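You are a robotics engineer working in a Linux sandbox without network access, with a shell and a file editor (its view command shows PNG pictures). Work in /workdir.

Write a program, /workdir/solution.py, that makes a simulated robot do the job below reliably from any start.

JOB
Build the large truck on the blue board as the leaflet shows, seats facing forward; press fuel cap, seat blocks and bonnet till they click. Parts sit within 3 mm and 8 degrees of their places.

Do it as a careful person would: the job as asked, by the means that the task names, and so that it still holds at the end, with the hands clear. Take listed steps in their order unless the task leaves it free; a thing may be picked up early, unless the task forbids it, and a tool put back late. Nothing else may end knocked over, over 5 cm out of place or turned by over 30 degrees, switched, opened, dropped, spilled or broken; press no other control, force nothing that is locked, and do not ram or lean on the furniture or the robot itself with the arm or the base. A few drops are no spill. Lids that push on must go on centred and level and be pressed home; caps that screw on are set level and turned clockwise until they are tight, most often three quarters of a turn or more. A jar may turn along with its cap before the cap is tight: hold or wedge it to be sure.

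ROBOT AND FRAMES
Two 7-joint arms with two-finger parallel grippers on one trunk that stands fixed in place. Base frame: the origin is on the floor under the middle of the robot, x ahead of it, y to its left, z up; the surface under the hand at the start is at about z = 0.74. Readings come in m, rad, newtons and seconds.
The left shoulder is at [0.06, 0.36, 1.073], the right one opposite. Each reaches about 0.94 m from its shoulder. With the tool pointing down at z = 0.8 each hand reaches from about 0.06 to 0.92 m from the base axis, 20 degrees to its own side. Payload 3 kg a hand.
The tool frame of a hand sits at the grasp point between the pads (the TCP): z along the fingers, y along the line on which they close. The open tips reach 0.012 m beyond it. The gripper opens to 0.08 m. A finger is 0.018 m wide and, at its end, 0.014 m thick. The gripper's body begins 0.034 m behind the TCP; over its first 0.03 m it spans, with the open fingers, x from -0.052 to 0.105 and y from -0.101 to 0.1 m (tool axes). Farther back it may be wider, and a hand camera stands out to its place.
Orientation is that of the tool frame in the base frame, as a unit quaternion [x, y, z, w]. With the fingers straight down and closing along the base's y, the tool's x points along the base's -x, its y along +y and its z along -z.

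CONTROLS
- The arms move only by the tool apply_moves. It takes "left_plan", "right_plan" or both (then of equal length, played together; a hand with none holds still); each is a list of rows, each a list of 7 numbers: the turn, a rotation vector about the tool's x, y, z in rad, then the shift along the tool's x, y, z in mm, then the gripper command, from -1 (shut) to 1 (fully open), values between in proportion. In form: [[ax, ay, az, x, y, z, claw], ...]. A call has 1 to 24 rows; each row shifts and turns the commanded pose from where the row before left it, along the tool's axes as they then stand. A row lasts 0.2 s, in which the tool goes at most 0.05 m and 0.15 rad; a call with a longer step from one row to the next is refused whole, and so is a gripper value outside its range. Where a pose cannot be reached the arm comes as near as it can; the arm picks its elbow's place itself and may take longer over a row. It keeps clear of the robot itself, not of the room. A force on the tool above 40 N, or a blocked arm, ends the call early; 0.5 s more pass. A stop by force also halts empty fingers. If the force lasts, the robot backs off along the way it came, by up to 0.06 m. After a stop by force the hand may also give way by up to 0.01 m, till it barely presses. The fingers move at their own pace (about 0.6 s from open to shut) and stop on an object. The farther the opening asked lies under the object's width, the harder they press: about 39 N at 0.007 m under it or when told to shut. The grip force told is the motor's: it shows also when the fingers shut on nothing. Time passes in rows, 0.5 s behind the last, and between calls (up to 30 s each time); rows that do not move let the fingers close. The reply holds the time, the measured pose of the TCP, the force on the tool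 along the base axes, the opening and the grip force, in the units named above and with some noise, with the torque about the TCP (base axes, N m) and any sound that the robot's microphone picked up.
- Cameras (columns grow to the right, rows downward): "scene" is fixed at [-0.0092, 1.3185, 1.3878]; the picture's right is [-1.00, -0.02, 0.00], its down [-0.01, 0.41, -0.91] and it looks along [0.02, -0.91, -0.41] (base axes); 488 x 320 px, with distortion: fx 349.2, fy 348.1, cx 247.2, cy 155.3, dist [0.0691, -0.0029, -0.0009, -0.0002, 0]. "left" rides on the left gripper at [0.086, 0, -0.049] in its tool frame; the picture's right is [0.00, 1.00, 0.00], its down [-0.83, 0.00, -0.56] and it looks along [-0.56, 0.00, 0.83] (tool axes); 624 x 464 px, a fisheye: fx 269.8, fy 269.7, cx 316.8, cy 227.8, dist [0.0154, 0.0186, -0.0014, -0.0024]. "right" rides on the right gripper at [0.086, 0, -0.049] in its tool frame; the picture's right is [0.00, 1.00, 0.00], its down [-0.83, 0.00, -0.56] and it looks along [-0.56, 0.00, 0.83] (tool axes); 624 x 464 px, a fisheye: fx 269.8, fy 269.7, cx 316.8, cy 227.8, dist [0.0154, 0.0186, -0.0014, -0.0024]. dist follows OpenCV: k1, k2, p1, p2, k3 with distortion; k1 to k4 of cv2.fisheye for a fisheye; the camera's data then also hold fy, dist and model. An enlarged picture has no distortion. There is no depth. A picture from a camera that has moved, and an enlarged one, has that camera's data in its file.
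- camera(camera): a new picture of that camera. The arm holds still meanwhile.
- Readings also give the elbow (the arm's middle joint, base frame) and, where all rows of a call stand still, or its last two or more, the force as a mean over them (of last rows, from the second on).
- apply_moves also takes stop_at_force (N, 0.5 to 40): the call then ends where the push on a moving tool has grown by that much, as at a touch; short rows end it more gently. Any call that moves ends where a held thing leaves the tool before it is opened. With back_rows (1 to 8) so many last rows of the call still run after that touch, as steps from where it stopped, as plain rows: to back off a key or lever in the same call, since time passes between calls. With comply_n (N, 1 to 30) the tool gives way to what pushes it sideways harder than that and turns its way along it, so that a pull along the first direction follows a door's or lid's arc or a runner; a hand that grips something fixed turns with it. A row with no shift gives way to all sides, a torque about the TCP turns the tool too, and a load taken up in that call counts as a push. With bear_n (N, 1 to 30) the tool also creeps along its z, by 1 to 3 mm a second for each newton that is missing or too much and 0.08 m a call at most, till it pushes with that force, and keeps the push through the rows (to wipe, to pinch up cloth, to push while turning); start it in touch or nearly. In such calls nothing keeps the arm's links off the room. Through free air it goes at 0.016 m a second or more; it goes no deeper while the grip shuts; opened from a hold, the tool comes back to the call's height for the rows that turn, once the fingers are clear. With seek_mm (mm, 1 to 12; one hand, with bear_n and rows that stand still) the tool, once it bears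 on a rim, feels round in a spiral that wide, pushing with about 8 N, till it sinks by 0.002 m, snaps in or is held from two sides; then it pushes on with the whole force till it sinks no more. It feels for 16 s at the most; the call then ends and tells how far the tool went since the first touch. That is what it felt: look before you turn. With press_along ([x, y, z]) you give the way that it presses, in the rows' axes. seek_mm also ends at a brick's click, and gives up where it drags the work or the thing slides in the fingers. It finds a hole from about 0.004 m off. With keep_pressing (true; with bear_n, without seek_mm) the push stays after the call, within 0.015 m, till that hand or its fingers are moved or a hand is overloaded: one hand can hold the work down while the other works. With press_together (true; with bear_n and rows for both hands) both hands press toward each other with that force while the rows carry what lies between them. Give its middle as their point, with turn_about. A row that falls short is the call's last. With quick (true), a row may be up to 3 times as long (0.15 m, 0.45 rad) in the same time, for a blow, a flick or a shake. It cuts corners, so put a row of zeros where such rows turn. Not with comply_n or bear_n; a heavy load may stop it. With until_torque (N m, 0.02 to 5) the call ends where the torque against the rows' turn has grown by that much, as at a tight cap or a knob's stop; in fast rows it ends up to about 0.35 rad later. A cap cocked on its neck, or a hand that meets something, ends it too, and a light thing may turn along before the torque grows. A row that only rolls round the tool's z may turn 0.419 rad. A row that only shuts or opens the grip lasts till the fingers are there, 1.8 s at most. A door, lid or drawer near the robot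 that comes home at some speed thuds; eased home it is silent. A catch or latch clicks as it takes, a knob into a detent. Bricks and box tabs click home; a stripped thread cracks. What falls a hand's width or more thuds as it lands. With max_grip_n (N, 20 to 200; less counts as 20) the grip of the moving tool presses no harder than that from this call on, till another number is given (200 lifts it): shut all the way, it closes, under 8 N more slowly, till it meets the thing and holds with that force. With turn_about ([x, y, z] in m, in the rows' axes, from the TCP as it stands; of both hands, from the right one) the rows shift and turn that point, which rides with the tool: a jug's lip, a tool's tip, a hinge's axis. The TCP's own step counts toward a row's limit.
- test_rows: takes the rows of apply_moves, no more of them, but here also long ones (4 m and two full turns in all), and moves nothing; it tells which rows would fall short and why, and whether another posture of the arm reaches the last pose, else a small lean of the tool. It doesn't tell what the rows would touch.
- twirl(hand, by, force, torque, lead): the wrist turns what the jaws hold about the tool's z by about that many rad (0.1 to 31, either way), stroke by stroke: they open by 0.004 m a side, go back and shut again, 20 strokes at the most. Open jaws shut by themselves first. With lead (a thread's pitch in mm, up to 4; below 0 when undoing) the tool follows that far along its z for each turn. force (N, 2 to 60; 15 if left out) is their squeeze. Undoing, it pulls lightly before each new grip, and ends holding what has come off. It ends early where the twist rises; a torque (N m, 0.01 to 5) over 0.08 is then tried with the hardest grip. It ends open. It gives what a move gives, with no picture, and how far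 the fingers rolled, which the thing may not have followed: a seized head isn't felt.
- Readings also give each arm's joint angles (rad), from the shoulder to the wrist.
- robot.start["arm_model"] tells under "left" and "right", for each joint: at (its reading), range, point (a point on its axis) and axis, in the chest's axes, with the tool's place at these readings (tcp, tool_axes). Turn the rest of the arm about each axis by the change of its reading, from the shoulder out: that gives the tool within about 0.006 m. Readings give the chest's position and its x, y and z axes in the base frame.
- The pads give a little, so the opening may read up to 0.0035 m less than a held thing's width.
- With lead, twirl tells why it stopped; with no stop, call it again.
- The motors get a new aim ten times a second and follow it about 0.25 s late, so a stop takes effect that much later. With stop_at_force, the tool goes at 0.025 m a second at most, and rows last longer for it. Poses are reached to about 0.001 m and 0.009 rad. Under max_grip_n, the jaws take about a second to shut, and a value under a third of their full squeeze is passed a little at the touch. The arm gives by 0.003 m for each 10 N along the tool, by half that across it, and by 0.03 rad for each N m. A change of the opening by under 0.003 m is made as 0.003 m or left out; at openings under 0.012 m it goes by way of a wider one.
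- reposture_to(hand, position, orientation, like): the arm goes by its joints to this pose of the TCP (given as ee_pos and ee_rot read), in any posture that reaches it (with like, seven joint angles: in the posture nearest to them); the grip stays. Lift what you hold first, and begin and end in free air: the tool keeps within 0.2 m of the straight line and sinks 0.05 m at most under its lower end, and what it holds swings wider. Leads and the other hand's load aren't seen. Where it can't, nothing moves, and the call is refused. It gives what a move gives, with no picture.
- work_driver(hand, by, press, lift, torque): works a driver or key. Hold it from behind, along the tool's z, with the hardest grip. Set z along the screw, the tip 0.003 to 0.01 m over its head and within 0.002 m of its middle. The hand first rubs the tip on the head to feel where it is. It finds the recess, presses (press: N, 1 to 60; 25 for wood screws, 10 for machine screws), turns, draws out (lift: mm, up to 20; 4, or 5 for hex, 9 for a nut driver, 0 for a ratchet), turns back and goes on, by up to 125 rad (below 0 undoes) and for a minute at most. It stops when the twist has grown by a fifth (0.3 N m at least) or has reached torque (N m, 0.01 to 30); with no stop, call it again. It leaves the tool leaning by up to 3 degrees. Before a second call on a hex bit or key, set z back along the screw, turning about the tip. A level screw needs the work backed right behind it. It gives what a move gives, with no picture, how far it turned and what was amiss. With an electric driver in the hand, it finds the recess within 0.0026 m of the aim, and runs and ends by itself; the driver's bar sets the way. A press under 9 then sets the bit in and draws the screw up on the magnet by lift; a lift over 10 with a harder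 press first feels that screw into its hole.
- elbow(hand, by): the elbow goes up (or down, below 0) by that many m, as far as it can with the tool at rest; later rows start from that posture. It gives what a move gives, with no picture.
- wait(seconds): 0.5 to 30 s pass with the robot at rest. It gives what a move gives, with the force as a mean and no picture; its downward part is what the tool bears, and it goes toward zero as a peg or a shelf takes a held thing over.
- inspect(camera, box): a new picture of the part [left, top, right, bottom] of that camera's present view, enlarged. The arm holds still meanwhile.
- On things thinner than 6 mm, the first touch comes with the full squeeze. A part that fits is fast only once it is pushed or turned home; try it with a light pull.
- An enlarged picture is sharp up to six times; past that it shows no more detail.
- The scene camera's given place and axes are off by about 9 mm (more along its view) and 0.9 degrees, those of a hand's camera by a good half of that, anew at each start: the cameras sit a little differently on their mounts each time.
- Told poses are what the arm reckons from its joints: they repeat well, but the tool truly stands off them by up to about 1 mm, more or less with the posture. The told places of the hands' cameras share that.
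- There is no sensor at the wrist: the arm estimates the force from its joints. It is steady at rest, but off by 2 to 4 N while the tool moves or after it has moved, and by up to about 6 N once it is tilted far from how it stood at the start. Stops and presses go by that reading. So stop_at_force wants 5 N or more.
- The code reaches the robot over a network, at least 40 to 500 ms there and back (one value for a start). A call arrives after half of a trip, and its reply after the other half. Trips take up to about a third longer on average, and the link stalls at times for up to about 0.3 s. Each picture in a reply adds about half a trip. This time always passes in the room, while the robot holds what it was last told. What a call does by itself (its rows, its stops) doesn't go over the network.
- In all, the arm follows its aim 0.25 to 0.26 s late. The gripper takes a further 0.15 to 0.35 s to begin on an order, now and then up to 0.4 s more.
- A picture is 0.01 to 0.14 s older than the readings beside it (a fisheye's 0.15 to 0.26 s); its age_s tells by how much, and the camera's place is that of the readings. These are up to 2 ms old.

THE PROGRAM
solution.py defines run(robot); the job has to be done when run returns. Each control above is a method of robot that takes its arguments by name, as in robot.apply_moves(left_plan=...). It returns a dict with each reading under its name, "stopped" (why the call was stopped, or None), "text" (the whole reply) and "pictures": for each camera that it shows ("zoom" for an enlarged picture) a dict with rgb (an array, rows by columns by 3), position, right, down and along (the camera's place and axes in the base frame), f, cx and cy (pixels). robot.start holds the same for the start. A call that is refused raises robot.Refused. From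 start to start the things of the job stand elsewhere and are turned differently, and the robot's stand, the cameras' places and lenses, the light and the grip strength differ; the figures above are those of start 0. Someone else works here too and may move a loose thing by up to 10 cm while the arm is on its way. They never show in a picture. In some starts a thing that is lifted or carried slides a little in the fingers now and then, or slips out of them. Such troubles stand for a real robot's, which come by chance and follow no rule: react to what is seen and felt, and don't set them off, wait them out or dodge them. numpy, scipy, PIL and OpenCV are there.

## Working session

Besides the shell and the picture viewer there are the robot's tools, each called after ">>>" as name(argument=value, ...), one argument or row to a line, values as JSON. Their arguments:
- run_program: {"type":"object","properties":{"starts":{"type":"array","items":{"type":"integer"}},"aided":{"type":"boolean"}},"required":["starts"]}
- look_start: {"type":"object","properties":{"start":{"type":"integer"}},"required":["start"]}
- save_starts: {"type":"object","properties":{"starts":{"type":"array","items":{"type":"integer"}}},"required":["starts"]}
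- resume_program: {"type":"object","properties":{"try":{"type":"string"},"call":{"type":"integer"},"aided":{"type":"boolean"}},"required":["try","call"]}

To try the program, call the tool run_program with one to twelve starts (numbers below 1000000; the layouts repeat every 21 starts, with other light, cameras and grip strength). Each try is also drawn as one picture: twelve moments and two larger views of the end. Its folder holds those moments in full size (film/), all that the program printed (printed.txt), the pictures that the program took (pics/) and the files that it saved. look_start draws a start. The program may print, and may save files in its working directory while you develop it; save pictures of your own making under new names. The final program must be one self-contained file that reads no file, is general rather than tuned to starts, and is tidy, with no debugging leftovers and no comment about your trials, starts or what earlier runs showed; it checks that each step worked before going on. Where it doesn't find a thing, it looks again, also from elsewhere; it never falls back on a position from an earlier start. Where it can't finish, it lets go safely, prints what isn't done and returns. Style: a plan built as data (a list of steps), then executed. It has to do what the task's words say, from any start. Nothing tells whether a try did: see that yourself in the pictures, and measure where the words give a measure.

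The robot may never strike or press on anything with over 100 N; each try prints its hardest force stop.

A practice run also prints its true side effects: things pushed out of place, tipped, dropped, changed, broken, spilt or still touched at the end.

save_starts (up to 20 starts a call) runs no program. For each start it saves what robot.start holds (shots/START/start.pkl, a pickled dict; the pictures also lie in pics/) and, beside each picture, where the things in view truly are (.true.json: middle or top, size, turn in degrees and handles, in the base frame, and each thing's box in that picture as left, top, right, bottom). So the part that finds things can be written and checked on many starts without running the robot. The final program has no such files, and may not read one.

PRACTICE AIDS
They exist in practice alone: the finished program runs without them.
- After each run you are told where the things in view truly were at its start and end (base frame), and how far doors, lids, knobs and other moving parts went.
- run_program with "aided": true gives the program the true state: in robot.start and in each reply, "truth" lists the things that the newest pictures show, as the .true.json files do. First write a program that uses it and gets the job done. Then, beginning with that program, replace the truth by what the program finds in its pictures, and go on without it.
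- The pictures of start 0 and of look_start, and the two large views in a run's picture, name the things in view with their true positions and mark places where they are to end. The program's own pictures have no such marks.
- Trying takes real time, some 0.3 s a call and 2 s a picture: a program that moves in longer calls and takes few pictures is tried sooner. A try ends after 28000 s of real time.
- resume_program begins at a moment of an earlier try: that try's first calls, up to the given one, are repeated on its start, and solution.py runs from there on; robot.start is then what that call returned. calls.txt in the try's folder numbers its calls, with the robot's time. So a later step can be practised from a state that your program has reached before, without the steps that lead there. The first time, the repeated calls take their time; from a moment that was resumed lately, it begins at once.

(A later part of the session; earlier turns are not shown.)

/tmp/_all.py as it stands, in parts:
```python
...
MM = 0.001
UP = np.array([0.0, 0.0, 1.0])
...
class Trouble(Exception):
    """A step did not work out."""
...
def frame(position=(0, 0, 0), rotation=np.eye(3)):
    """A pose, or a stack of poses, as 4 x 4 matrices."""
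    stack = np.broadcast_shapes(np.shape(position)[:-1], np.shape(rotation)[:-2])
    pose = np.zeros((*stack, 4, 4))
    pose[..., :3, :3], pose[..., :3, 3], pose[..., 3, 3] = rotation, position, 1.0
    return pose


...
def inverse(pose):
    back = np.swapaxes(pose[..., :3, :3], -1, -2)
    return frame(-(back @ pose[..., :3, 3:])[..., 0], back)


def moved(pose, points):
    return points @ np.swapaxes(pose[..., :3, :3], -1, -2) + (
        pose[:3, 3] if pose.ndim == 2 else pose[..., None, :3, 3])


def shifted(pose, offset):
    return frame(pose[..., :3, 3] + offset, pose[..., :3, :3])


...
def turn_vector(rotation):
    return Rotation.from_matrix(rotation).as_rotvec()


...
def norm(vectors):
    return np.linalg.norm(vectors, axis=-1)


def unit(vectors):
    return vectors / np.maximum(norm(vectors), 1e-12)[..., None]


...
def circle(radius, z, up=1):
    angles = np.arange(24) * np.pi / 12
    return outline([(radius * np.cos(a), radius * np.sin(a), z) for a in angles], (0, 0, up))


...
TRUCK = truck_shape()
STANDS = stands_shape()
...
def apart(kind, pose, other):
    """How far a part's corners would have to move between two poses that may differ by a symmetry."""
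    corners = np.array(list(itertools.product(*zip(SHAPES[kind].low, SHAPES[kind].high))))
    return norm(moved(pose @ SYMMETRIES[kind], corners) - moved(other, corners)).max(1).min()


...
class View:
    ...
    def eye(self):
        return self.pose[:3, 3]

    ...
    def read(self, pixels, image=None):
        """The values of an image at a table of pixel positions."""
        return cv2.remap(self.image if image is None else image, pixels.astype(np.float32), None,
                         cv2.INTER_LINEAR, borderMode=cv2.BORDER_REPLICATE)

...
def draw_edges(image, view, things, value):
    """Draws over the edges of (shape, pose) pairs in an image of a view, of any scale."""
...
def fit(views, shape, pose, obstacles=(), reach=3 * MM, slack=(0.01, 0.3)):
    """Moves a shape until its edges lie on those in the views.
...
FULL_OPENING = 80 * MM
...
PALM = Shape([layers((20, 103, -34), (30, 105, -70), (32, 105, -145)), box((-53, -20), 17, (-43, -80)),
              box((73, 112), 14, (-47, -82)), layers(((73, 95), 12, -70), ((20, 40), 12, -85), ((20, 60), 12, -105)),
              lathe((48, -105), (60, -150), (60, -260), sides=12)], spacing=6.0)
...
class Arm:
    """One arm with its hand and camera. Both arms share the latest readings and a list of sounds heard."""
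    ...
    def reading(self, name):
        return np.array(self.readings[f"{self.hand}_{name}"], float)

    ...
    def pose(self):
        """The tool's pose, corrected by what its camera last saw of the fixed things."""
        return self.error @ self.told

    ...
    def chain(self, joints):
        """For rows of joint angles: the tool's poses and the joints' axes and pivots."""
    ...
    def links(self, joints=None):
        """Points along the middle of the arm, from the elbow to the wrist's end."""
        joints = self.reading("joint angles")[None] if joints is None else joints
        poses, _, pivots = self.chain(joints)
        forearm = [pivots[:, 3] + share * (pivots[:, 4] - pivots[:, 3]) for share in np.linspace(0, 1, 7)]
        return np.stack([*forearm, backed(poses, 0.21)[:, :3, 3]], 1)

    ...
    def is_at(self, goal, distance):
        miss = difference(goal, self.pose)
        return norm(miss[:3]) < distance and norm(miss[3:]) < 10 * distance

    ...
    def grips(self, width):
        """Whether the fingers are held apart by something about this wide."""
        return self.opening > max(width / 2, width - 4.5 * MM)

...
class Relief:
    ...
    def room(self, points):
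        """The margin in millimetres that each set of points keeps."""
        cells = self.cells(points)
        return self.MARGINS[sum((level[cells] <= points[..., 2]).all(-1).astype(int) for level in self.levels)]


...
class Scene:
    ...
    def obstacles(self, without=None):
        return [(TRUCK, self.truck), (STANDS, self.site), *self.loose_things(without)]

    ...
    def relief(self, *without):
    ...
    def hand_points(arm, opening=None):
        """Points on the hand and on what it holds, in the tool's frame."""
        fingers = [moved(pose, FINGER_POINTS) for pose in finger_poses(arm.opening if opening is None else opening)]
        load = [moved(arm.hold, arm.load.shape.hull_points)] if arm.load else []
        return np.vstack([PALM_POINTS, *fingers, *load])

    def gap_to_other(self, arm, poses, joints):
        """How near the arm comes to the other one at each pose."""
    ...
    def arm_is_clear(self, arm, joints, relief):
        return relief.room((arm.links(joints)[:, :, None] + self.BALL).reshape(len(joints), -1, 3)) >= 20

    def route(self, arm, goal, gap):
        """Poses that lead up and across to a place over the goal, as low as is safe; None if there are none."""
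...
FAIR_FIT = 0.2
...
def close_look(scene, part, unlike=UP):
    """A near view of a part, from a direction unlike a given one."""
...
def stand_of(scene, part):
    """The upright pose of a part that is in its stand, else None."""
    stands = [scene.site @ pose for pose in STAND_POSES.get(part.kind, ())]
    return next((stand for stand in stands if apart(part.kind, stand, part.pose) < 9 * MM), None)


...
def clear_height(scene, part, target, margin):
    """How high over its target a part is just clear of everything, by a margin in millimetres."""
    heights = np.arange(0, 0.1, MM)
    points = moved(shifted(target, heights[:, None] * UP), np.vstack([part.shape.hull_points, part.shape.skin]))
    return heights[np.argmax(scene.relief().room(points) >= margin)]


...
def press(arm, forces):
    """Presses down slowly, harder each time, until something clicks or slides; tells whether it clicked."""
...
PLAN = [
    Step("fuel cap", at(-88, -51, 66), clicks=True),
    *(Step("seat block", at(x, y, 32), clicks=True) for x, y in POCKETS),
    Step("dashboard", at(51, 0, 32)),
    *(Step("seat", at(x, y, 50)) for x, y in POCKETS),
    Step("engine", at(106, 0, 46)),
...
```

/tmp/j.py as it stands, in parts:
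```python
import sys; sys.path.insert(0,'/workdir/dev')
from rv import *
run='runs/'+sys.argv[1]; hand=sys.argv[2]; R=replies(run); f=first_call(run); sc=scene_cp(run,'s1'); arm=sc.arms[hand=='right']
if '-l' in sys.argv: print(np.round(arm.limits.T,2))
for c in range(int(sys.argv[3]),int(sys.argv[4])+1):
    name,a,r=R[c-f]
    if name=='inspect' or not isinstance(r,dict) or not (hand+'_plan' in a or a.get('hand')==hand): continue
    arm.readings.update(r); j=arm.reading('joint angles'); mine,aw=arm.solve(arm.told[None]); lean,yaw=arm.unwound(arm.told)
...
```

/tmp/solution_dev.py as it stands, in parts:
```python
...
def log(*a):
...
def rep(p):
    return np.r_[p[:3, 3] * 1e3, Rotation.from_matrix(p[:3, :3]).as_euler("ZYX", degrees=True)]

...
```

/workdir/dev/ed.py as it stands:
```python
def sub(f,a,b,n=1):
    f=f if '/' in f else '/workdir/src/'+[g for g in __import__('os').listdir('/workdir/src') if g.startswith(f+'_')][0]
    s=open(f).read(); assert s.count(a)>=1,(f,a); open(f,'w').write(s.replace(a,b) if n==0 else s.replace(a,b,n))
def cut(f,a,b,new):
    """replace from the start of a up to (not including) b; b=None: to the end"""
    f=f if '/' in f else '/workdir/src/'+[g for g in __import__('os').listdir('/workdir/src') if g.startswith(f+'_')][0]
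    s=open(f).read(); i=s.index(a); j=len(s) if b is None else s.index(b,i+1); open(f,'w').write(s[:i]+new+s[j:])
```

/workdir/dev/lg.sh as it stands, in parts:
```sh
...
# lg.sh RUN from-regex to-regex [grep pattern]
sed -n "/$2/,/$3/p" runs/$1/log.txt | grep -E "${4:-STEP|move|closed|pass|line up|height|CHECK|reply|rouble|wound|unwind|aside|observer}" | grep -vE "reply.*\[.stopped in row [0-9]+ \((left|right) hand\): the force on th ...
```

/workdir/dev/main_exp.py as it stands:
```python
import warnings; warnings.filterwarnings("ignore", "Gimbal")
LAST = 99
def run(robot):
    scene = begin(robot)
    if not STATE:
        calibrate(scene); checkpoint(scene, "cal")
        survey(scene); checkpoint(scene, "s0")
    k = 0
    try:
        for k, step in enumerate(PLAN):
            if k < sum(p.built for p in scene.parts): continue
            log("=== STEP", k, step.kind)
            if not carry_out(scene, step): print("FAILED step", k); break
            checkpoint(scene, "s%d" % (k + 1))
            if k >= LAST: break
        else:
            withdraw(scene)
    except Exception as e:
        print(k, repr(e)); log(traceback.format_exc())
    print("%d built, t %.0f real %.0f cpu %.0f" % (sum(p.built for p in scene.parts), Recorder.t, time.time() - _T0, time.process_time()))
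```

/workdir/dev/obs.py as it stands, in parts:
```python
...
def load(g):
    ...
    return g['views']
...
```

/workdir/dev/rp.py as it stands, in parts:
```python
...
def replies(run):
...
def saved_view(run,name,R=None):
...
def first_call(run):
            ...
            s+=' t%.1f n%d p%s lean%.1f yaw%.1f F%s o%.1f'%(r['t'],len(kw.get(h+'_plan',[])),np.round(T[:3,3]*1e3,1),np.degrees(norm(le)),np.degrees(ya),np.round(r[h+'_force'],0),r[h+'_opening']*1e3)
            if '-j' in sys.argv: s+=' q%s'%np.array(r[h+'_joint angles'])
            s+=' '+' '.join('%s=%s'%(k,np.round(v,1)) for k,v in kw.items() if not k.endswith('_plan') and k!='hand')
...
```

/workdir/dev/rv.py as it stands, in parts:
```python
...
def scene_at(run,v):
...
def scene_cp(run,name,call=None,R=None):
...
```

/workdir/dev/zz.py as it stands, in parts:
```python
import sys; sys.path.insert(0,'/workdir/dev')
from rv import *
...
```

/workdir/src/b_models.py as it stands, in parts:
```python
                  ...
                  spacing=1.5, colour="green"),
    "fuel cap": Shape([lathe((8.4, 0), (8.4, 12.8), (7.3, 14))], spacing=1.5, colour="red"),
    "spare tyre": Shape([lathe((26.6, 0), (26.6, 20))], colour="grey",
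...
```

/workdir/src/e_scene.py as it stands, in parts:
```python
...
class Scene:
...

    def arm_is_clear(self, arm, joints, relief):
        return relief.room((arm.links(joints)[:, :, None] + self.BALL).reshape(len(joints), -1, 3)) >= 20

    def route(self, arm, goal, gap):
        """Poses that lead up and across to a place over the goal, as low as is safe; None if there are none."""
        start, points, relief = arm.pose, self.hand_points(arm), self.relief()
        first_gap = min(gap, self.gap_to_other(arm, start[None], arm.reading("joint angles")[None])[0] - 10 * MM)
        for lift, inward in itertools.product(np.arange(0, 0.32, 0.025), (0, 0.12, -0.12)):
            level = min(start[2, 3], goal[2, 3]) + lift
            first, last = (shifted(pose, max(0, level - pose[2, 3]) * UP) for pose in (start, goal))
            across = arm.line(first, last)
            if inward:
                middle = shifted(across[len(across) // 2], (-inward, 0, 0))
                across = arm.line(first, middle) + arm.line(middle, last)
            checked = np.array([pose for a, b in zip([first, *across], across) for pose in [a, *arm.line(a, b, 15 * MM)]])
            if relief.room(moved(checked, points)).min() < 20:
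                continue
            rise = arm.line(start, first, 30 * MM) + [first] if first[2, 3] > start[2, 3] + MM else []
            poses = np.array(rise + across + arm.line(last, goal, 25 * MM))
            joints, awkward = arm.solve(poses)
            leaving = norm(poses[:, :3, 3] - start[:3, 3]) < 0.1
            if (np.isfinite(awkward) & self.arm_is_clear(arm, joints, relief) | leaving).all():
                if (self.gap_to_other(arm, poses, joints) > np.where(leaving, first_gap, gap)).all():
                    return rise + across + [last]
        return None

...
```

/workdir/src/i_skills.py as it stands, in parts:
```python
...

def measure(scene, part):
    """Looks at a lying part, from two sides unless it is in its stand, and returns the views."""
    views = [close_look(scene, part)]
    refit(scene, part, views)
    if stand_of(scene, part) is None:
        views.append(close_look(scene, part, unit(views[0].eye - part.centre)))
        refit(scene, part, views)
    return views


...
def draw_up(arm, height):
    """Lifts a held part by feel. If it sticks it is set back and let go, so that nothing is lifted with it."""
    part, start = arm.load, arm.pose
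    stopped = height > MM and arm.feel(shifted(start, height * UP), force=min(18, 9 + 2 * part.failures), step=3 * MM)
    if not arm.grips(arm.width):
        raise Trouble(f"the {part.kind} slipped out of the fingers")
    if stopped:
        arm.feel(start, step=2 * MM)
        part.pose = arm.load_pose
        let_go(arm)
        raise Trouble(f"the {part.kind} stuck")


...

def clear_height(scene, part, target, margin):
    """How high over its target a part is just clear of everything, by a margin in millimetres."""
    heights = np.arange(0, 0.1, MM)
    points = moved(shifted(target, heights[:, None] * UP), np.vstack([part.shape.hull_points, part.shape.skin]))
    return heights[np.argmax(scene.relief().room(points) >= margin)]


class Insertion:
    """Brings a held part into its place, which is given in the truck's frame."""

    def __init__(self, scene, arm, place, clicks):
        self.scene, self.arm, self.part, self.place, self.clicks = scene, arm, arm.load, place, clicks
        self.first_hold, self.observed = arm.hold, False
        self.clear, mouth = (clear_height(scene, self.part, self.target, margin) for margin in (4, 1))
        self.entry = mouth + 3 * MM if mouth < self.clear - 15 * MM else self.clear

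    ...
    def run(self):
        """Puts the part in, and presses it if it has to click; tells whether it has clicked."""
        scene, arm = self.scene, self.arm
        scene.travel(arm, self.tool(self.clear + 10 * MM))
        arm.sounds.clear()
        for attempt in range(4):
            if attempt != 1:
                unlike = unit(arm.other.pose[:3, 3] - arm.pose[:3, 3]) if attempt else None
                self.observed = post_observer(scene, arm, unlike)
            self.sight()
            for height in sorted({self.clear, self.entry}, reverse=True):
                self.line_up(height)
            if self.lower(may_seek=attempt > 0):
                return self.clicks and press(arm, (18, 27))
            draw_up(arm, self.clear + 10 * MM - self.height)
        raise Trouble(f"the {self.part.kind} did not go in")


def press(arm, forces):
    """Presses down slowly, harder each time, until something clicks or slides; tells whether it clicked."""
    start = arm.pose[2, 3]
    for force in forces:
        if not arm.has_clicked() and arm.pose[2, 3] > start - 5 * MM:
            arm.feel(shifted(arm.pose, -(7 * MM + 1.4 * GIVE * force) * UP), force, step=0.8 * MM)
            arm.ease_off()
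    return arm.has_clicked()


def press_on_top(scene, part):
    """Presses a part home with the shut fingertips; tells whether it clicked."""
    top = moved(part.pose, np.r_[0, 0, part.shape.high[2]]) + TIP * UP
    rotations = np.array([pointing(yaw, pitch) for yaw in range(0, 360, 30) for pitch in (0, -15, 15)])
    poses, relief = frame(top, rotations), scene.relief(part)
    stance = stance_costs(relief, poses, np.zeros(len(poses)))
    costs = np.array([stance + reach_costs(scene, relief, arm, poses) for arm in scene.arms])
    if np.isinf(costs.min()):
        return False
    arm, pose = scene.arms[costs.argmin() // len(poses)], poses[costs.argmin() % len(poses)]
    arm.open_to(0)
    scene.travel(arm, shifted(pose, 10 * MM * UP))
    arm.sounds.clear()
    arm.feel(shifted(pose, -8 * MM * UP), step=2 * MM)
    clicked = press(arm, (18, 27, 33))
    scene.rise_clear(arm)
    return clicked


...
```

View /tmp/a.png

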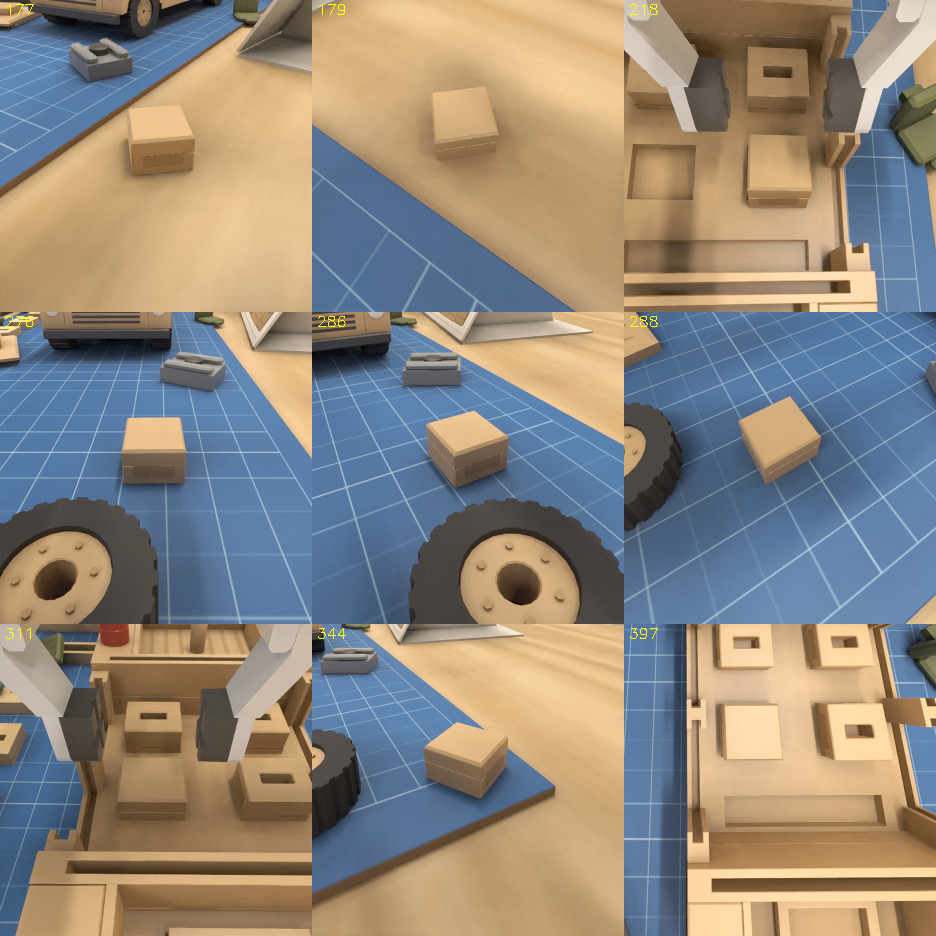

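```bash
cd /workdir; cat src/g_search.py
```

```text
# ---------------------------------------------------------------- finding the parts

CELL, LEVEL, DIRECTIONS = 2 * MM, 5 * MM, 12
FAIR_FIT = 0.2


def overhead(view, image, low, size, level):
    """An image of a view, of any scale, as it lies on a level plane; rows run along x."""
    scale = image.shape[1] / view.size[0]
    middle = (view.middle + 0.5) * scale - 0.5
    lens = np.array([[view.focal * scale, 0, middle[0]], [0, view.focal * scale, middle[1]], [0, 0, 1]])
    plane = np.c_[[0, CELL, 0], [CELL, 0, 0], np.r_[low, level] - view.eye]
    return cv2.warpPerspective(image, lens @ view.pose[:3, :3].T @ plane, tuple(size[::-1].tolist()),
                               flags=cv2.WARP_INVERSE_MAP | cv2.INTER_LINEAR)


def edge_images(view, colour, known, floor):
    """Small images of the edges that no known thing explains, one for each level direction in which
    the colour lies beside the edge, and last an image of how much each pixel counts."""
    scale = min(1.0, (view.eye[2] - floor) / view.focal / (0.7 * MM))
    image, likeness = (cv2.resize(whole, None, fx=scale, fy=scale, interpolation=cv2.INTER_AREA)
                       for whole in (view.image, view.likeness(colour)))
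    down, right = np.gradient(image, axis=(0, 1))
    xx, xy, yy = (right * right).sum(-1), (right * down).sum(-1), (down * down).sum(-1)
    angle, strength = np.arctan2(2 * xy, xx - yy) / 2, np.sqrt(np.hypot(2 * xy, xx - yy))
    strength = np.maximum(0, strength - 0.5 * view.noise)
    strength = strength / (strength + view.noise)
    draw_edges(strength, view, known, 0)
    pixels = np.stack(np.meshgrid(*map(np.arange, strength.shape[::-1])), -1).astype(np.float32)
    across = np.stack([np.cos(angle), np.sin(angle)], -1)
    flat = (pixels / scale - view.middle) / view.focal
    heading = unit((np.dstack([across, -(flat * across).sum(-1)]) @ view.pose[:3, :3].T)[..., :2]).astype(np.float32)
    beside = [strength * view.read(pixels + 2.5 * side * across, likeness) for side in SIDES]
    turns = np.arange(DIRECTIONS) * 2 * np.pi / DIRECTIONS
    cosines = heading @ np.float32([np.cos(turns), np.sin(turns)])
    edges = np.where(cosines > 0, beside[0][..., None], beside[1][..., None]) * (cosines ** 2) ** 2
    edges = cv2.dilate(edges, np.ones((3, 3), np.uint8))[1::2, 1::2]
    weight = (view.rays(pixels[1::2, 1::2] / scale)[..., 2:] ** 12).astype(np.float32)
    return np.dstack([edges * weight, weight])


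def evidence(views, colour, known, low, size, floor, levels):
    """For each level, cell and direction: how well the views agree on an edge there."""
    total = np.zeros((levels, *size, DIRECTIONS + 1), np.float32)
    for view in views:
        footprint = np.argwhere(overhead(view, np.ones(view.size[::-1], np.uint8), low, size, floor))
        if len(footprint):
            first, last = footprint.min(0), footprint.max(0) + 1
            images = edge_images(view, colour, known, floor)
            for level in range(levels):
                total[level, first[0]:last[0], first[1]:last[1]] += overhead(
                    view, images, low + first * CELL, last - first, floor + level * LEVEL)
    return (255 * total[..., :-1] / (total[..., -1:] + 0.02)).astype(np.uint8)


@functools.lru_cache(None)
def templates(kind, toppled):
    """The rotations that a part may rest in, the height of its centre in each, and for each some edge
    samples as (level, x cell, y cell, direction) about that centre."""
    shape, ups = SHAPES[kind], [UP]
    if toppled:
        count = 150 if kind == "seat" else 60
        heights, turns = 1 - (2 * np.arange(count) + 1) / count, np.arange(count) * 2.39996
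        spread = np.c_[np.sqrt(1 - heights ** 2)[:, None] * np.c_[np.cos(turns), np.sin(turns)], heights]
        ups = [*np.eye(3), *-np.eye(3), *spread]
    yaws = int(2 * np.pi * shape.radius / ((7 if toppled else 3) * MM))
    spins = turn_matrix(np.arange(yaws)[:, None] * 2 * np.pi / yaws * UP)
    rotations, centre_heights, samples = [], [], []
    for up in ups:
        rest = Rotation.align_vectors([UP], [up])[0].as_matrix()
        index = shape.edges_facing(shape.centre + up)
        index = index[np.abs(shape.tangents[index] @ up) < 0.75]
        if len(index) < 10:
            continue
        lengths = 1 + (np.minimum(shape.side_a[index] @ up, shape.side_b[index] @ up) < 0.05)
        index = np.repeat(index, lengths)
        index = index[np.linspace(0, len(index) - 1, 48).astype(int)]
        points, across = (shape.points[index] - shape.centre) @ rest.T, np.cross(shape.tangents[index] @ rest.T, UP)
        outward = (shape.side_a + shape.side_b)[index] @ rest.T + shape.drawn[index, None] * -points
        across *= np.where((across * outward).sum(1) > 0, -1, 1)[:, None]
        height = -((shape.corners - shape.centre) @ up).min()
        points, across = points @ np.swapaxes(spins, 1, 2), across @ np.swapaxes(spins, 1, 2)
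        direction = np.round(np.arctan2(across[..., 1], across[..., 0]) / (2 * np.pi) * DIRECTIONS) % DIRECTIONS
        samples.append(np.dstack([(points[..., 2] + height) / LEVEL, points[..., :2] / CELL, direction]))
        rotations.append(spins @ rest)
        centre_heights.append(np.full(yaws, height))
    return np.vstack(rotations), np.concatenate(centre_heights), np.vstack(samples).round().astype(int)


def guesses(scene, views, kind, area, toppled, on_things):
    """The poses within an area, given by two corners, at which a part's edges fit the views best."""
    shape, floor = SHAPES[kind], scene.site[2, 3] + TABLE_LEVEL * MM
    rotations, heights, samples = templates(kind, toppled)
    border = np.abs(samples[..., 1:3]).max()
    low, size = area[0] - border * CELL, np.ceil((area[1] - area[0]) / CELL).astype(int) + 2 * border
    grid = low + np.moveaxis(np.indices(size), 0, -1) * CELL
    ground = scene.relief().height(grid)
    ground = np.round((np.minimum(ground, np.inf if on_things else scene.site[2, 3]) - floor) / LEVEL).clip(0, 24).astype(np.uint8)
    grounds = [ground, *(change(ground, np.ones((15, 15), np.uint8)) for change in (cv2.erode, cv2.dilate))]
    known = [(BOARD, scene.site), *scene.obstacles()]
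    volume = evidence(views, shape.colour, known, low, size, floor, int(ground.max()) + samples[..., 0].max() + 1)

    busy = cv2.blur(volume[np.median(samples[..., 0]).astype(int) + 1].max(-1).astype(np.float32), (2 * border, 2 * border))
    allowed = np.zeros(size, bool)
    allowed[border:-border, border:-border] = scene.is_on_table(grid)[border:-border, border:-border]
    cells = np.flatnonzero(allowed)
    cells = cells[np.argsort(-busy.ravel()[cells])[:int(1.5e8 / samples[..., 0].size)]]
    places = np.unique(np.concatenate([cells + ground.size * level.ravel()[cells].astype(int) for level in grounds]))
    offsets = (samples @ np.array(volume.strides)).astype(np.int32)
    volume, starts = volume.ravel(), (places * DIRECTIONS).astype(np.int32)
    scores = np.array([volume[row[:, None] + starts].sum(0, dtype=np.uint16) for row in offsets])
    best_places = scores.argmax(1)
    pairs = [*zip(range(len(scores)), best_places), *zip(scores.argmax(0), range(len(places)))]
    found = []
    for turn, place in sorted(pairs, key=lambda pair: -int(scores[pair]))[:3000]:
        level, x, y = np.unravel_index(places[place], (99, *size))
        centre = np.r_[grid[x, y], floor + level * LEVEL + heights[turn]]
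        pose = frame(centre - rotations[turn] @ shape.centre, rotations[turn])
        if all(apart(kind, pose, other) > 6 * MM for other in found):
            found.append(pose)
            if len(found) == (16 if toppled else 5):
                break
    return found


def overlap(scene, shape, pose, without=None):
    """The share of a shape that would lie well inside other things."""
    points = moved(pose, shape.hull_points)
    inside = [other.distance(moved(inverse(place), points)) < -2 * MM
              for other, place in [(BOARD, scene.site), (LEAFLET, scene.leaflet), *scene.obstacles(without)] if place is not None]
    return np.any(inside, 0).mean()


def best_fit(scene, views, part, starts, reach=4 * MM, slack=(4 * MM, 0.2)):
    """Fits a part from several first guesses and keeps the best result that is possible."""
    shape, obstacles, fits = part.shape, scene.obstacles(part), [Fit(None, 0.0, 0)]
    twins = [other.pose for other in scene.parts if other.kind == part.kind and other is not part and other.pose is not None]
    for start in starts:
        centre = moved(start, shape.centre)
        near = sorted((view for view in views if view.holds(view.project(centre)[0], -40)), key=lambda view: norm(view.eye - centre))
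        result = fit(near[:3], shape, start, obstacles, reach, slack)
        result.score *= min(1.0, result.count / (0.25 * len(shape.points))) * max(0, 1 - 5 * overlap(scene, shape, result.pose, part))
        if part.pose is None:
            result.score *= 0.7 ** sum(apart(part.kind, result.pose, empty) < 8 * MM for empty in part.not_at)
        if all(apart(part.kind, result.pose, twin) > 8 * MM for twin in twins):
            fits.append(result)
    return max(fits, key=lambda result: result.score)


def find_leaflet(scene, views):
    """The pose of the leaflet's lower edge, where pale paper meets the table; None if it does not show."""
    floor = scene.site[2, 3] + TABLE_LEVEL * MM
    low, size = scene.site[:2, 3] + [0.0, -0.8], np.array([250, 800])
    pale = sum(overhead(view, view.likeness("grey") * (view.image[..., 1] > 4.3), low, size, floor) for view in views)
    seen = sum(overhead(view, np.ones(view.size[::-1], np.float32), low, size, floor) for view in views)
    pale = pale / np.maximum(seen, 1)
    poses = scene.site @ shifted(np.array([at(yaw=yaw) for yaw in range(-24, 25, 2)])[:, None],
                                 np.array([(x, y, TABLE_LEVEL) for x in range(-400, 401, 10) for y in range(135, 340, 3)]) * MM)
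    poses = poses.reshape(-1, 4, 4)

    def paleness(xs, y):
        cells = ((moved(poses, np.array([(x, y, 0) for x in xs]) * MM)[..., :2] - low) / CELL + 0.5).astype(int).clip(0, size - 1)
        return pale[cells[..., 0], cells[..., 1]].mean(1)

    along = range(-200, 201, 25)
    scores = paleness(along, 3) - paleness(along, -5) - 0.2 * paleness((-240, -220, 220, 240), 3)
    log("leaflet", scores.max(), rep(inverse(scene.site) @ poses[scores.argmax()]))  #dev
    return poses[scores.argmax()] if scores.max() > 0.4 else None


def identify(scene, views, area, thorough):
    """Looks in the views for every lost part; when thorough, also toppled and on top of other things."""
    for part in scene.lost():
        starts = [scene.truck @ step.place for step in PLAN if step.kind == part.kind and part.not_at]
        if part.kind in STAND_POSES and not thorough:
            starts += [scene.site @ pose @ lean for pose in STAND_POSES[part.kind] for lean in LEANS]
        else:
            starts += guesses(scene, views, part.kind, area, thorough or part.kind == "seat", thorough)
        result = best_fit(scene, views, part, starts)
        log("identify", part.kind, thorough, result.score, result.pose is not None and rep(inverse(scene.site) @ result.pose))  #dev
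        if result.score > FAIR_FIT:
            part.pose = result.pose


def views_from_above(scene, targets, distance):
    views = []
    for target in targets:
        try:
            views.append(scene.view_of(target, distance, 0.6 * distance))
        except Trouble as trouble:
            log("no view", trouble)  #dev
            continue
    return views


def survey(scene):
    """Searches the whole working area, and again from other places while a part is missing."""
    corners = moved(scene.site, np.array([(-540, TABLE_EDGE - 15, 0), (540, 260, 0)]) * MM)[:, :2]
    area, views = (corners.min(0), corners.max(0)), []
    for xs, ys in ((range(-420, 421, 168), (-150, 100)), (range(336, -337, -168), (-190, -25, 150))):
        spots = [(x, y, 0) for turn, x in enumerate(xs) for y in ys[::(-1) ** turn]]
        views += views_from_above(scene, moved(scene.site, np.array(spots) * MM), 0.28)
        if scene.leaflet is None:
            scene.leaflet = find_leaflet(scene, views)
        identify(scene, views, area, thorough=False)
        if not scene.lost():
            return
    identify(scene, views, area, thorough=True)


def search_near(scene, point):
    """Searches round the place where a part was last known, and then everywhere."""
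    point = np.r_[point[:2], scene.site[2, 3]]
    views = views_from_above(scene, point + np.array([(1, 1, 0), (1, -1, 0), (-1, -1, 0), (-1, 1, 0)]) * 0.055, 0.25)
    for thorough in (False, True):
        identify(scene, views, (point[:2] - 0.14, point[:2] + 0.14), thorough)
    if scene.lost():
        survey(scene)


def field_for(part):
    """The radius of a picture that shows a part and enough round it."""
    return 0.055 + 0.5 * part.shape.radius


def close_look(scene, part, unlike=UP):
    """A near view of a part, from a direction unlike a given one."""
    relief, points = scene.relief(part), moved(part.pose, part.shape.hull_points[::4]) + MM * UP

    def rate(eyes):
        sight = unit(eyes - part.centre)
        return 5 * (1 - relief.shows(points, eyes).mean(1)) + 8 * np.maximum(0, sight @ unlike - 0.5) + 6 * (sight[:, 2] - 0.85) ** 2

    return scene.view_of(part.centre, 0.13 + part.shape.radius, field_for(part), rate)
```

```bash
cd /workdir; export OMP_NUM_THREADS=1 OPENBLAS_NUM_THREADS=1; cat > dev/t_alike.py <<'E'
import sys,re; sys.path.insert(0,'/workdir/dev')
from rv import *
import time
def measures(run):
    R=replies(run); L=open(run+'/log.txt').read().splitlines(); prev=None; n=0
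    for a,b in zip(L,L[1:]):
        m=re.match(r'\[(\d+) \d+s\] refit ([a-z ]+) ([\d.]+)',a)
        if m:
            if 'joint' in b and n==1: yield R,m[2],prev,int(m[1])
            n=n+1 if 'joint' in b else 1; prev=int(m[1])
CUBE=Rotation.create_group('O').as_matrix()
for run in sys.argv[1:]:
  run='runs/'+run
  for R,kind,c0,c1 in measures(run):
    views=[saved_view(run,c,R) for c in (c0,c1)]; sc=scene_at(run,views[1]); ax=views[1].pose[:3,2]
    part=min((p for p in sc.parts if p.kind==kind and p.pose is not None),key=lambda p:norm(np.cross(unit(p.centre-views[1].eye),ax)))
    for v in views: draw_edges(v.fixed_edges,v,[(TRUCK,sc.truck),(STANDS,sc.site)],1)
    sh=part.shape; starts=[]; t=time.time()
    for Q in CUBE[np.argsort([norm(turn_vector(q)) for q in CUBE])]:
        p=part.pose@frame(sh.centre-Q@sh.centre,Q); p=shifted(p,(moved(part.pose,sh.corners)[:,2].min()-moved(p,sh.corners)[:,2].min())*UP)
        if all(apart(kind,p,o)>3*MM for o,_ in starts): starts.append((p,Q))
    F=[fit(views,sh,p,sc.obstacles(part),3*MM,(3*MM,0.15)) for p,_ in starts]
    ev=[(f.score-0.2)*f.count for f in F]; k=1+int(np.argmax(ev[1:]))
    flag='!!' if ev[k]>ev[0] else '? ' if ev[k]>0.75*ev[0] else None
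    if flag or '-a' in sys.argv: print(flag,run[-6:],c1,kind,'own %.2f %d ev %.0f | alt %.2f %d ev %.0f'%(F[0].score,F[0].count,ev[0],F[k].score,F[k].count,ev[k]),np.degrees(turn_vector(starts[k][1])).round(),'%.1fs'%(time.time()-t))
E
(python3 dev/t_alike.py 024_start5 024_start3 023_start0 > /tmp/o1 2>&1 &  python3 dev/t_alike.py 024_start4 024_start6 023_start2 > /tmp/o2 2>&1; wait); cat /tmp/o1 /tmp/o2 | cut -c1-150
```

```text
?  start5 55 fuel cap own 0.59 148 ev 57 | alt 0.62 113 ev 48 [  0. 180.   0.] 0.4s
!! start5 179 seat block own 0.28 359 ev 27 | alt 0.56 398 ev 143 [127. 127.   0.] 0.9s
!! start5 233 seat block own 0.23 306 ev 8 | alt 0.56 369 ev 133 [127. 127.   0.] 1.6s
?  start5 252 seat block own 0.59 54 ev 21 | alt 0.55 49 ev 17 [ 0.  0. 90.] 0.6s
!! start5 288 seat block own 0.43 376 ev 86 | alt 0.55 406 ev 140 [  0. 180.   0.] 0.7s
!! start5 327 seat block own 0.37 281 ev 48 | alt 0.53 327 ev 107 [  0. 180.   0.] 0.7s
!! start5 346 seat block own 0.51 370 ev 115 | alt 0.63 406 ev 173 [  0. 180.   0.] 0.5s
?  start3 97 fuel cap own 0.64 144 ev 63 | alt 0.64 113 ev 49 [  0. 180.   0.] 0.5s
!! start0 174 seat block own 0.83 3 ev 2 | alt 0.50 27 ev 8 [-69. -69. -69.] 0.3s
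?  start4 61 fuel cap own 0.51 128 ev 39 | alt 0.52 94 ev 30 [  0. 180.   0.] 0.3s
?  start4 91 seat block own 0.61 371 ev 153 | alt 0.47 425 ev 115 [  0. 180.   0.] 0.7s
?  start2 59 fuel cap own 0.58 148 ev 57 | alt 0.59 113 ev 44 [  0. 180.   0.] 0.4s
```

```bash
cd /workdir; export OMP_NUM_THREADS=1; for r in 3 4; do grep -n -B7 -A6 "Trouble" runs/024_start$r/log.txt | grep -v " look " | sed -E 's/^[0-9]+[-:]//; s/ +/ /g; s/array//g; s/\. / /g' | cut -c1-175; done; for r in 3 4 5 6; do echo $r $(grep -c "unwind" runs/024_start$r/log.txt) $(grep -c "unwound" runs/024_start$r/log.txt) $(grep -c "no vantage" runs/024_start$r/log.txt) $(grep -c "swing" runs/024_start$r/log.txt) $(grep -c "out of reach" runs/024_start$r/log.txt); done
```

```text
[223 502s] joint 0.66 [-0.03 0.03 -0.03 -1.53 -0.18 3.49] [ 352.83 34.08 -0.04 -107.61 -0.37 -0.39]
[223 502s] move 2.42 [('right', 30, ([ -8., 0., 21., -180., 0., -180.]))]
[226 508s] refit seat block 0.77 [ 0.1 -0.09 0.09 -5.34 4.08 2.48]
[226 508s] joint 0.69 [-0.01 0.01 -0.02 -0.76 1.6 0.27] [ 352.83 34.07 -0.06 -107.59 -0.44 -0.32]
[228 513s] closed 29.5 30.02 [-0.47 0 -0.42 -0 -0.94 -0 ] 19.5
[233 528s] reply right [ 0.8 -0.6 -1 ] ["stopped in row 6 (right hand): the force on the tool changed by as much as was asked; the commanded pose now lies on the row's lin"]
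[233 528s] Trouble the right hand was stopped: stopped in row 6 (right hand): the force on the tool changed by as much as was asked; the commanded pose now lies on the row's l
[234 531s] put down seat block [299.97 99.99 0.05 -60.18 0.03 -0.18]
[237 539s] unwind right [ 0.35 0.41 -0.06 2.44 0.09 0.3 -3.45]
[239 543s] unwound right 1 [ 0.52 -0.23 0.84] [-0.32 0.29 0.55 2.45 -0.33 0.47 -3.15]
[243 549s] reply right [ 0.5 0 -1 ] ["stopped in row 8 (right hand): the force on the tool changed by as much as was asked; the commanded pose now lies on the row's lin"]
[248 555s] refit seat block 0.65 [ -0.16 0.31 0.3 -10.16 10.1 -1.22]
[252 675s] refit seat 0.43 [-0.18 -0.13 0.12 1.08 3.61 0.79]
[252 675s] joint 0.46 [-0.16 -0.03 -0.13 -0.41 1.69 0.91] [-226.48 -185.36 14.69 105.79 -89.74 5.14]
[252 675s] move 5.34 [('right', 32, ([ 6., 0., 7., -0., 75., 180.])), ('left', 32, ([ -11., 0., 31., -180., 15., -180.]))]
[255 691s] reply right [-1.5 -1.8 -0.1] ['right hand out of reach, approached as far as the arm can: row 12 (row 12: the arm would meet the other arm; short by 0.011 m and ']
[256 692s] reply right [-1.6 -1.3 1.4] ['right hand out of reach, approached as far as the arm can: row 1 (row 1: the arm would meet the other arm; short by 0.011 m and 0.']
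[257 693s] reply right [-2.6 -0.4 0.3] ['right hand out of reach, approached as far as the arm can: row 1 (row 1: the arm would meet the other arm; short by 0.003 m and 0.']
[257 693s] Trouble the right hand has no clear way 
[259 702s] refit seat 0.49 [-0.04 0.1 0.44 4.21 -0.82 -0.28]
[261 708s] refit seat 0.36 [-0.08 -0.13 -0.08 -4.91 -0.89 1.05]
[261 708s] joint 0.41 [-0.12 -0.08 -0.12 -1.97 -0.68 1.13] [ 45.15 -184.67 15.07 50.65 -89.89 47.31]
[261 708s] move 4.35 [('right', 32, ([ 6., 0., 4., 0., -75., -0.])), ('left', 32, ([ -13., 0., 32., -180., -15., -180.]))]
--
[402 1070s] refit seat 0.36 [-0.83 0.21 -0.18 11.68 -0.51 -3.68]
[402 1070s] joint 0.4 [-0.08 0.09 0.26 -6.65 -3.61 -1.17] [-205.59 -24.21 15.15 -168.32 -89.28 179.88]
[404 1076s] closed 8.4 8.82 [ 0.64 -0 -1.34 -0 -1.82 0 ] 19.7
[405 1080s] put down seat [ 355.75 56.9 15.51 -114.12 -89.19 -174.68]
[416 1116s] refit seat 0.15 [ -1.22 -1.57 -0.31 79.29 17.07 -92.87]
[416 1116s] Trouble the seat was not where it had been 
[424 1131s] identify seat False 0.44 [358.8 55.51 14.94 47.08 -89.91 11.9 ]
3 3 3 12 0 0
4 1 1 7 0 4
5 2 2 12 0 0
6 2 2 8 1 4
```

```bash
cd /workdir; export OMP_NUM_THREADS=1; cat runs/024_start[3-6]/log.txt | grep "no vantage" | cut -d' ' -f3- | sort | uniq -c; python3 dev/rp.py runs/024_start3 229 235 | cut -c1-150; cat > /tmp/g.py <<'E'
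import sys; sys.path.insert(0,'/workdir/dev')
from rv import *
for run in ['024_start4','024_start6','023_start2','019_start1']:
    run='runs/'+run; R=replies(run); f=first_call(run); sc=scene_cp(run,'s1')
    for i,(name,a,r) in enumerate(R):
        if isinstance(r,dict) and 'would meet' in r.get('text',''):
            arm=sc.arms['right_plan' in a]; arm.readings.update(r); o=arm.other; arm.error=o.error=np.eye(4)
            pv=o.chain(o.reading('joint angles')[None])[2][0]
            col=pv[1]+np.linspace(-0.33,0,12)[:,None]*UP; up=pv[1]+np.linspace(0,1,8)[:,None]*(pv[3]-pv[1])
            P=moved(arm.pose,sc.hand_points(arm)); L=arm.links()[0]
            d=lambda A,B: round(norm(A[:,None]-B).min(),3)
            print(run[-10:],i+f,arm.hand,arm.pose[:3,3].round(2),'gap',sc.gap_to_other(arm,arm.pose[None],arm.reading('joint angles')[None]).round(3),'hand-col',d(P,col),'link-col',d(L,col),'hand-up',d(P,up),'link-up',d(L,up),[l[l.find('(row'):][:70] for l in r['text'].splitlines() if 'would meet' in l])
E
python3 /tmp/g.py
```

```text
     35 no vantage 1 no camera gets a view of the place
      1 no vantage 1 the left hand has no clear way
      1 no vantage 1.2 no camera gets a view of the place
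      1 no vantage 1.2 the right hand has no clear way
      1 no vantage 1.35 the right hand has no clear way
229 apply_m r t515.6 n12 p[ 455.4 -291.2  800.5] lean0.6 yaw162.6 F[ 1. -0. -2.] o29.5 stop_at_force=9 right joints allow a turn about the tool's z of
230 apply_m l t521.3 n17 p[ 419.9  700.4 1065.8] lean0.2 yaw30.0 F[-1.  1.  1.] o31.6  left joints allow a turn about the tool's z of:[3.316, -2.443]
231 apply_m r t525.0 n14 p[388.4  52.8 850.1] lean0.2 yaw90.3 F[ 1. -1. -0.] o29.5  right joints allow a turn about the tool's z of:[3.491, -3.665]
232 apply_m r t526.2 n3 p[387.6  52.5 847. ] lean0.2 yaw89.8 F[ 0. -0. -3.] o29.5  right joints allow a turn about the tool's z of:[3.491, -3.665]
233 apply_m r t528.3 n6 p[387.1  52.4 819. ] lean0.2 yaw89.8 F[ 1. -1. -1.] o29.5 stop_at_force=8.0 stopped in row 6 (right hand):the force on the too
234 apply_m r t531.3 n11 p[387.1  52.  848. ] lean0.2 yaw89.8 F[-1. -0. -2.] o29.5 stop_at_force=11 right joints allow a turn about the tool's z of:[3
235 apply_m r t536.7 n18 p[ 521.7 -231.4  853. ] lean0.2 yaw-150.3 F[-2. -1. -2.] o29.5  right joints allow a turn about the tool's z of:[6.109, -0.17
024_start4 255 right [0.27 0.28 0.83] gap [0.17] hand-col 0.115 link-col 0.194 hand-up 0.127 link-up 0.198 ['(row 12: the arm would meet the other arm; short by 0.011 m and 0.017 ']
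024_start4 256 right [0.27 0.28 0.83] gap [0.17] hand-col 0.115 link-col 0.193 hand-up 0.127 link-up 0.198 ['(row 1: the arm would meet the other arm; short by 0.011 m and 0.017 r']
024_start4 257 right [0.27 0.28 0.83] gap [0.17] hand-col 0.114 link-col 0.193 hand-up 0.127 link-up 0.197 ['(row 1: the arm would meet the other arm; short by 0.003 m and 0.0 rad']
023_start2 102 right [0.21 0.18 0.99] gap [0.07] hand-col 0.124 link-col 0.256 hand-up 0.099 link-up 0.211 ['(row 22: the arm would meet the other arm; short by 0.024 m and 0.035 ']
023_start2 163 right [ 0.3  -0.03  1.03] gap [0.06] hand-col 0.349 link-col 0.47 hand-up 0.275 link-up 0.373 ['(row 17: the arm would meet the other arm; short by 0.033 m and 0.035 ']
023_start2 273 right [0.23 0.18 0.84] gap [0.21] hand-col 0.114 link-col 0.185 hand-up 0.12 link-up 0.194 ['(row 5: the arm would meet the other arm; short by 0.004 m and 0.017 r']
023_start2 378 right [0.25 0.22 0.84] gap [0.2] hand-col 0.132 link-col 0.198 hand-up 0.132 link-up 0.2 ['(row 10: the arm would meet the other arm; short by 0.007 m and 0.017 ']
019_start1 216 right [ 0.38 -0.08  1.01] gap [0.05] hand-col 0.443 link-col 0.583 hand-up 0.319 link-up 0.399 ['(row 15: the arm would meet the other arm; short by 0.021 m and 0.052 ']
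019_start1 318 right [ 0.45 -0.    0.94] gap [0.04] hand-col 0.438 link-col 0.529 hand-up 0.373 link-up 0.414 ['(row 11: the arm would meet the other arm; short by 0.004 m and 0.035 ']
019_start1 319 right [ 0.45 -0.    0.94] gap [0.04] hand-col 0.438 link-col 0.529 hand-up 0.373 link-up 0.414 ['(row 1: the arm would meet the other arm; short by 0.023 m and 0.087 r']
019_start1 786 right [ 0.24 -0.01  1.04] gap [0.03] hand-col 0.306 link-col 0.454 hand-up 0.284 link-up 0.396 ['(row 1: the arm would meet the other arm; short by 0.028 m and 0.0 rad']
```

```bash
cd /workdir; export OMP_NUM_THREADS=1; cat > /tmp/e.py <<'E'
import sys; sys.path.insert(0,'/workdir/dev')
from ed import *
cut('e','    def arm_is_clear(self','    def route(self','''    def arm_is_clear(self, arm, joints, relief):
        """For rows of joint angles: whether the arm keeps off the scene and off the other arm's base."""
        links, base = arm.links(joints), arm.other.pivots[0, :2]
        palm = moved(arm.chain(joints)[0], PALM.corners)
        off_base = (norm(links[..., :2] - base).min(1) > 0.205) & (norm(palm[..., :2] - base).min(1) > 0.14)
        return off_base & (relief.room((links[:, :, None] + self.BALL).reshape(len(joints), -1, 3)) >= 20)

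''')
sub('e','''        if stopped:
            raise Trouble(f"the {arm.hand} hand was stopped: {stopped}")''','''        if stopped and not (arm.is_at(goal, 4 * MM) and (not arm.load or arm.grips(arm.width))):
            raise Trouble(f"the {arm.hand} hand was stopped: {stopped}")''')
cut('i','def clear_height(','class Insertion','''def clear_height(scene, arm, target, margin):
    """How high over its target a held part and the fingers are clear of everything, by a margin in millimetres."""
    heights, skin = np.arange(0, 0.1, MM), moved(arm.hold, arm.load.shape.skin)
    points = moved(shifted(target @ inverse(arm.hold), heights[:, None] * UP), np.vstack([scene.hand_points(arm), skin]))
    return heights[np.argmax(scene.relief().room(points) >= margin)]


''')
sub('i','clear_height(scene, self.part, self.target, margin)','clear_height(scene, arm, self.target, margin)')
sub('i','def press(arm, forces):','def press(arm):')
sub('i','    for force in forces:','    for force in (18, 27):')
sub('i','press(arm, (18, 27))','press(arm)')
sub('i','press(arm, (18, 27, 33))','press(arm)')
sub('b','''(7.3, 14))], spacing=1.5, colour="red"),''','''(7.3, 14))], circle(4.8, 0, -1), 1.5, "red"),''')
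sub('b','''LEANS = ''','''QUARTER_TURNS = Rotation.create_group("O").as_matrix()
LEANS = ''')
sub('i','''def measure(scene, part):''','''def tell_way_up(scene, part, views):
    """Tries a part on its other sides, which may look much alike, and keeps the pose that explains most."""
    shape, starts = part.shape, [part.pose]
    for turn in QUARTER_TURNS:
        pose = part.pose @ frame(shape.centre - turn @ shape.centre, turn)
        pose = shifted(pose, (moved(part.pose, shape.corners)[:, 2].min() - moved(pose, shape.corners)[:, 2].min()) * UP)
        if all(apart(part.kind, pose, other) > 3 * MM for other in starts):
            starts.append(pose)
    fits = [fit(views, shape, pose, scene.obstacles(part), 3 * MM, (3 * MM, 0.15)) for pose in starts]
    explained = np.array([(result.score - FAIR_FIT) * result.count for result in fits])
    if explained.max() > 1.1 * max(0, explained[0]) + 5:
        log("OTHER WAY UP", part.kind, explained, rep(inverse(scene.site) @ fits[explained.argmax()].pose))  #dev
        part.pose = fits[explained.argmax()].pose


def measure(scene, part):''')
sub('i','''    if stand_of(scene, part) is None:
        views.append(close_look(scene, part, unit(views[0].eye - part.centre)))
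''','''    if stand_of(scene, part) is None:
        views.append(close_look(scene, part, unit(views[0].eye - part.centre)))
        tell_way_up(scene, part, views)
''')
E
python3 /tmp/e.py; python3 dev/build.py dev/main_exp.py; cat dev/build.py; sed -n 1,200p dev/*record*.py 2>/dev/null | head -5; ls dev
```

```text
2391 lines
"""build.py final | build.py dev/main_x.py [checkpoint.pkl]"""
import sys, glob, base64, zlib, pickle
src=''.join(open(f).read() for f in sorted(glob.glob('/workdir/src/*.py')))
if sys.argv[1]=='final':
    src=''.join(l for l in src.splitlines(True) if not l.rstrip().endswith('#dev'))
else:
    src+=open('/workdir/dev/rec.py').read()
    if len(sys.argv)>2:
        st=pickle.load(open(sys.argv[2],'rb')); st['start']=pickle.load(open(sys.argv[2].rsplit('/',1)[0]+'/start_small.pkl','rb')); print('resume at call',st['calls'])
        src+='\nSTATE=pickle.loads(zlib.decompress(base64.b64decode(%r)))\n'%base64.b64encode(zlib.compress(pickle.dumps(st)))
    else: src+='\nSTATE=None\n'
    src+='''
def begin(robot):
    if STATE:
        Recorder.calls = STATE["calls"]; open("first.txt", "w").write(str(Recorder.calls))
        start = dict(STATE["start"]); start.update({k: v for k, v in STATE["readings"].items()}); start.update({k: v for k, v in robot.start.items() if k not in ("pictures", "arm_model")})
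        start["pictures"] = {k: dict(p, rgb=np.zeros(p["rgb"], np.uint8)) for k, p in start["pictures"].items()}
        rec = Recorder(robot); rec.start = start
        pickle.dump(STATE["start"], open("start_small.pkl", "wb"))
        scene = Scene(rec); restore(scene, STATE)
        return scene
    pickle.dump(dict(robot.start, pictures={k: dict(p, rgb=p["rgb"].shape) for k, p in robot.start["pictures"].items()}), open("start_small.pkl", "wb"))
    return Scene(Recorder(robot))
'''+open(sys.argv[1]).read()
compile(src,'solution.py','exec'); open('/workdir/solution.py','w').write(src); print(len(src.splitlines()),'lines')
base.py
build.py
cal0.py
cal1.py
cal2.py
drift.py
ed.py
found0.pkl
found1.pkl
found2.pkl
found3.pkl
found4.pkl
found5.pkl
found6.pkl
found7.pkl
found8.pkl
found9.pkl
lg.sh
lib.py
m0.py
m1.py
main_exp.py
main_survey.py
mk_replay.py
mv.py
obs.py
ortho.py
poses.pkl
rec.py
rp.py
rv.py
sheet.py
st.sh
sv.py
t_alike.py
t_find.py
t_loc.py
t_plan.py
tri.py
tri2.py
tri3.py
v.py
x0.npy
x1.npy
x1l.npy
zz.py
```

```bash
cd /workdir; export OMP_NUM_THREADS=1; cat > dev/drop_hook.py <<'E'
DROP = {"armed": False}
_follow = Arm.follow
def _dropping_follow(self, poses, **options):
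    if DROP["armed"] and self.load and not options and len(poses) >= 6 and not self.other.load:
        DROP["armed"] = False
        k = max(1, int(DROP["share"] * len(poses)))
        _follow(self, poses[:k])
        aim = self.aim_opening
        log("DROP", self.load.kind, rep(inverse(DROP["scene"].site) @ self.load_pose))
        self.aim_opening = min(FULL_OPENING, self.opening + 0.012); _follow(self, [self.pose] * 2)
        self.aim_opening = aim; _follow(self, [self.pose] * 2)
        return "the held thing left the tool"
    return _follow(self, poses, **options)
Arm.follow = _dropping_follow
E
python3 - <<'E'
s=open('/workdir/dev/main_exp.py').read()
s=s.replace('LAST = 99\n','LAST = 99\n'+open('/workdir/dev/drop_hook.py').read())
s=s.replace('''    k = 0
''','''    k = 0
    rng = np.random.default_rng(int(abs(robot.start["left_ee_pos"][0]) * 1e4)); odds = np.array([{"seat block": .08, "seat": .1, "door": .12}.get(s.kind, .45) for s in PLAN])
    drops, shares = rng.random(20) < odds, rng.uniform(0.1, 0.6, 20); print("drops at", np.flatnonzero(drops))
''').replace('''            log("=== STEP", k, step.kind)
''','''            log("=== STEP", k, step.kind); DROP.update(armed=drops[k], share=shares[k], scene=scene)
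''')
open('/workdir/dev/main_drop.py','w').write(s)
E
python3 dev/build.py dev/main_drop.py; cp /tmp/j.py dev/jj.py
```

```text
2407 lines
```

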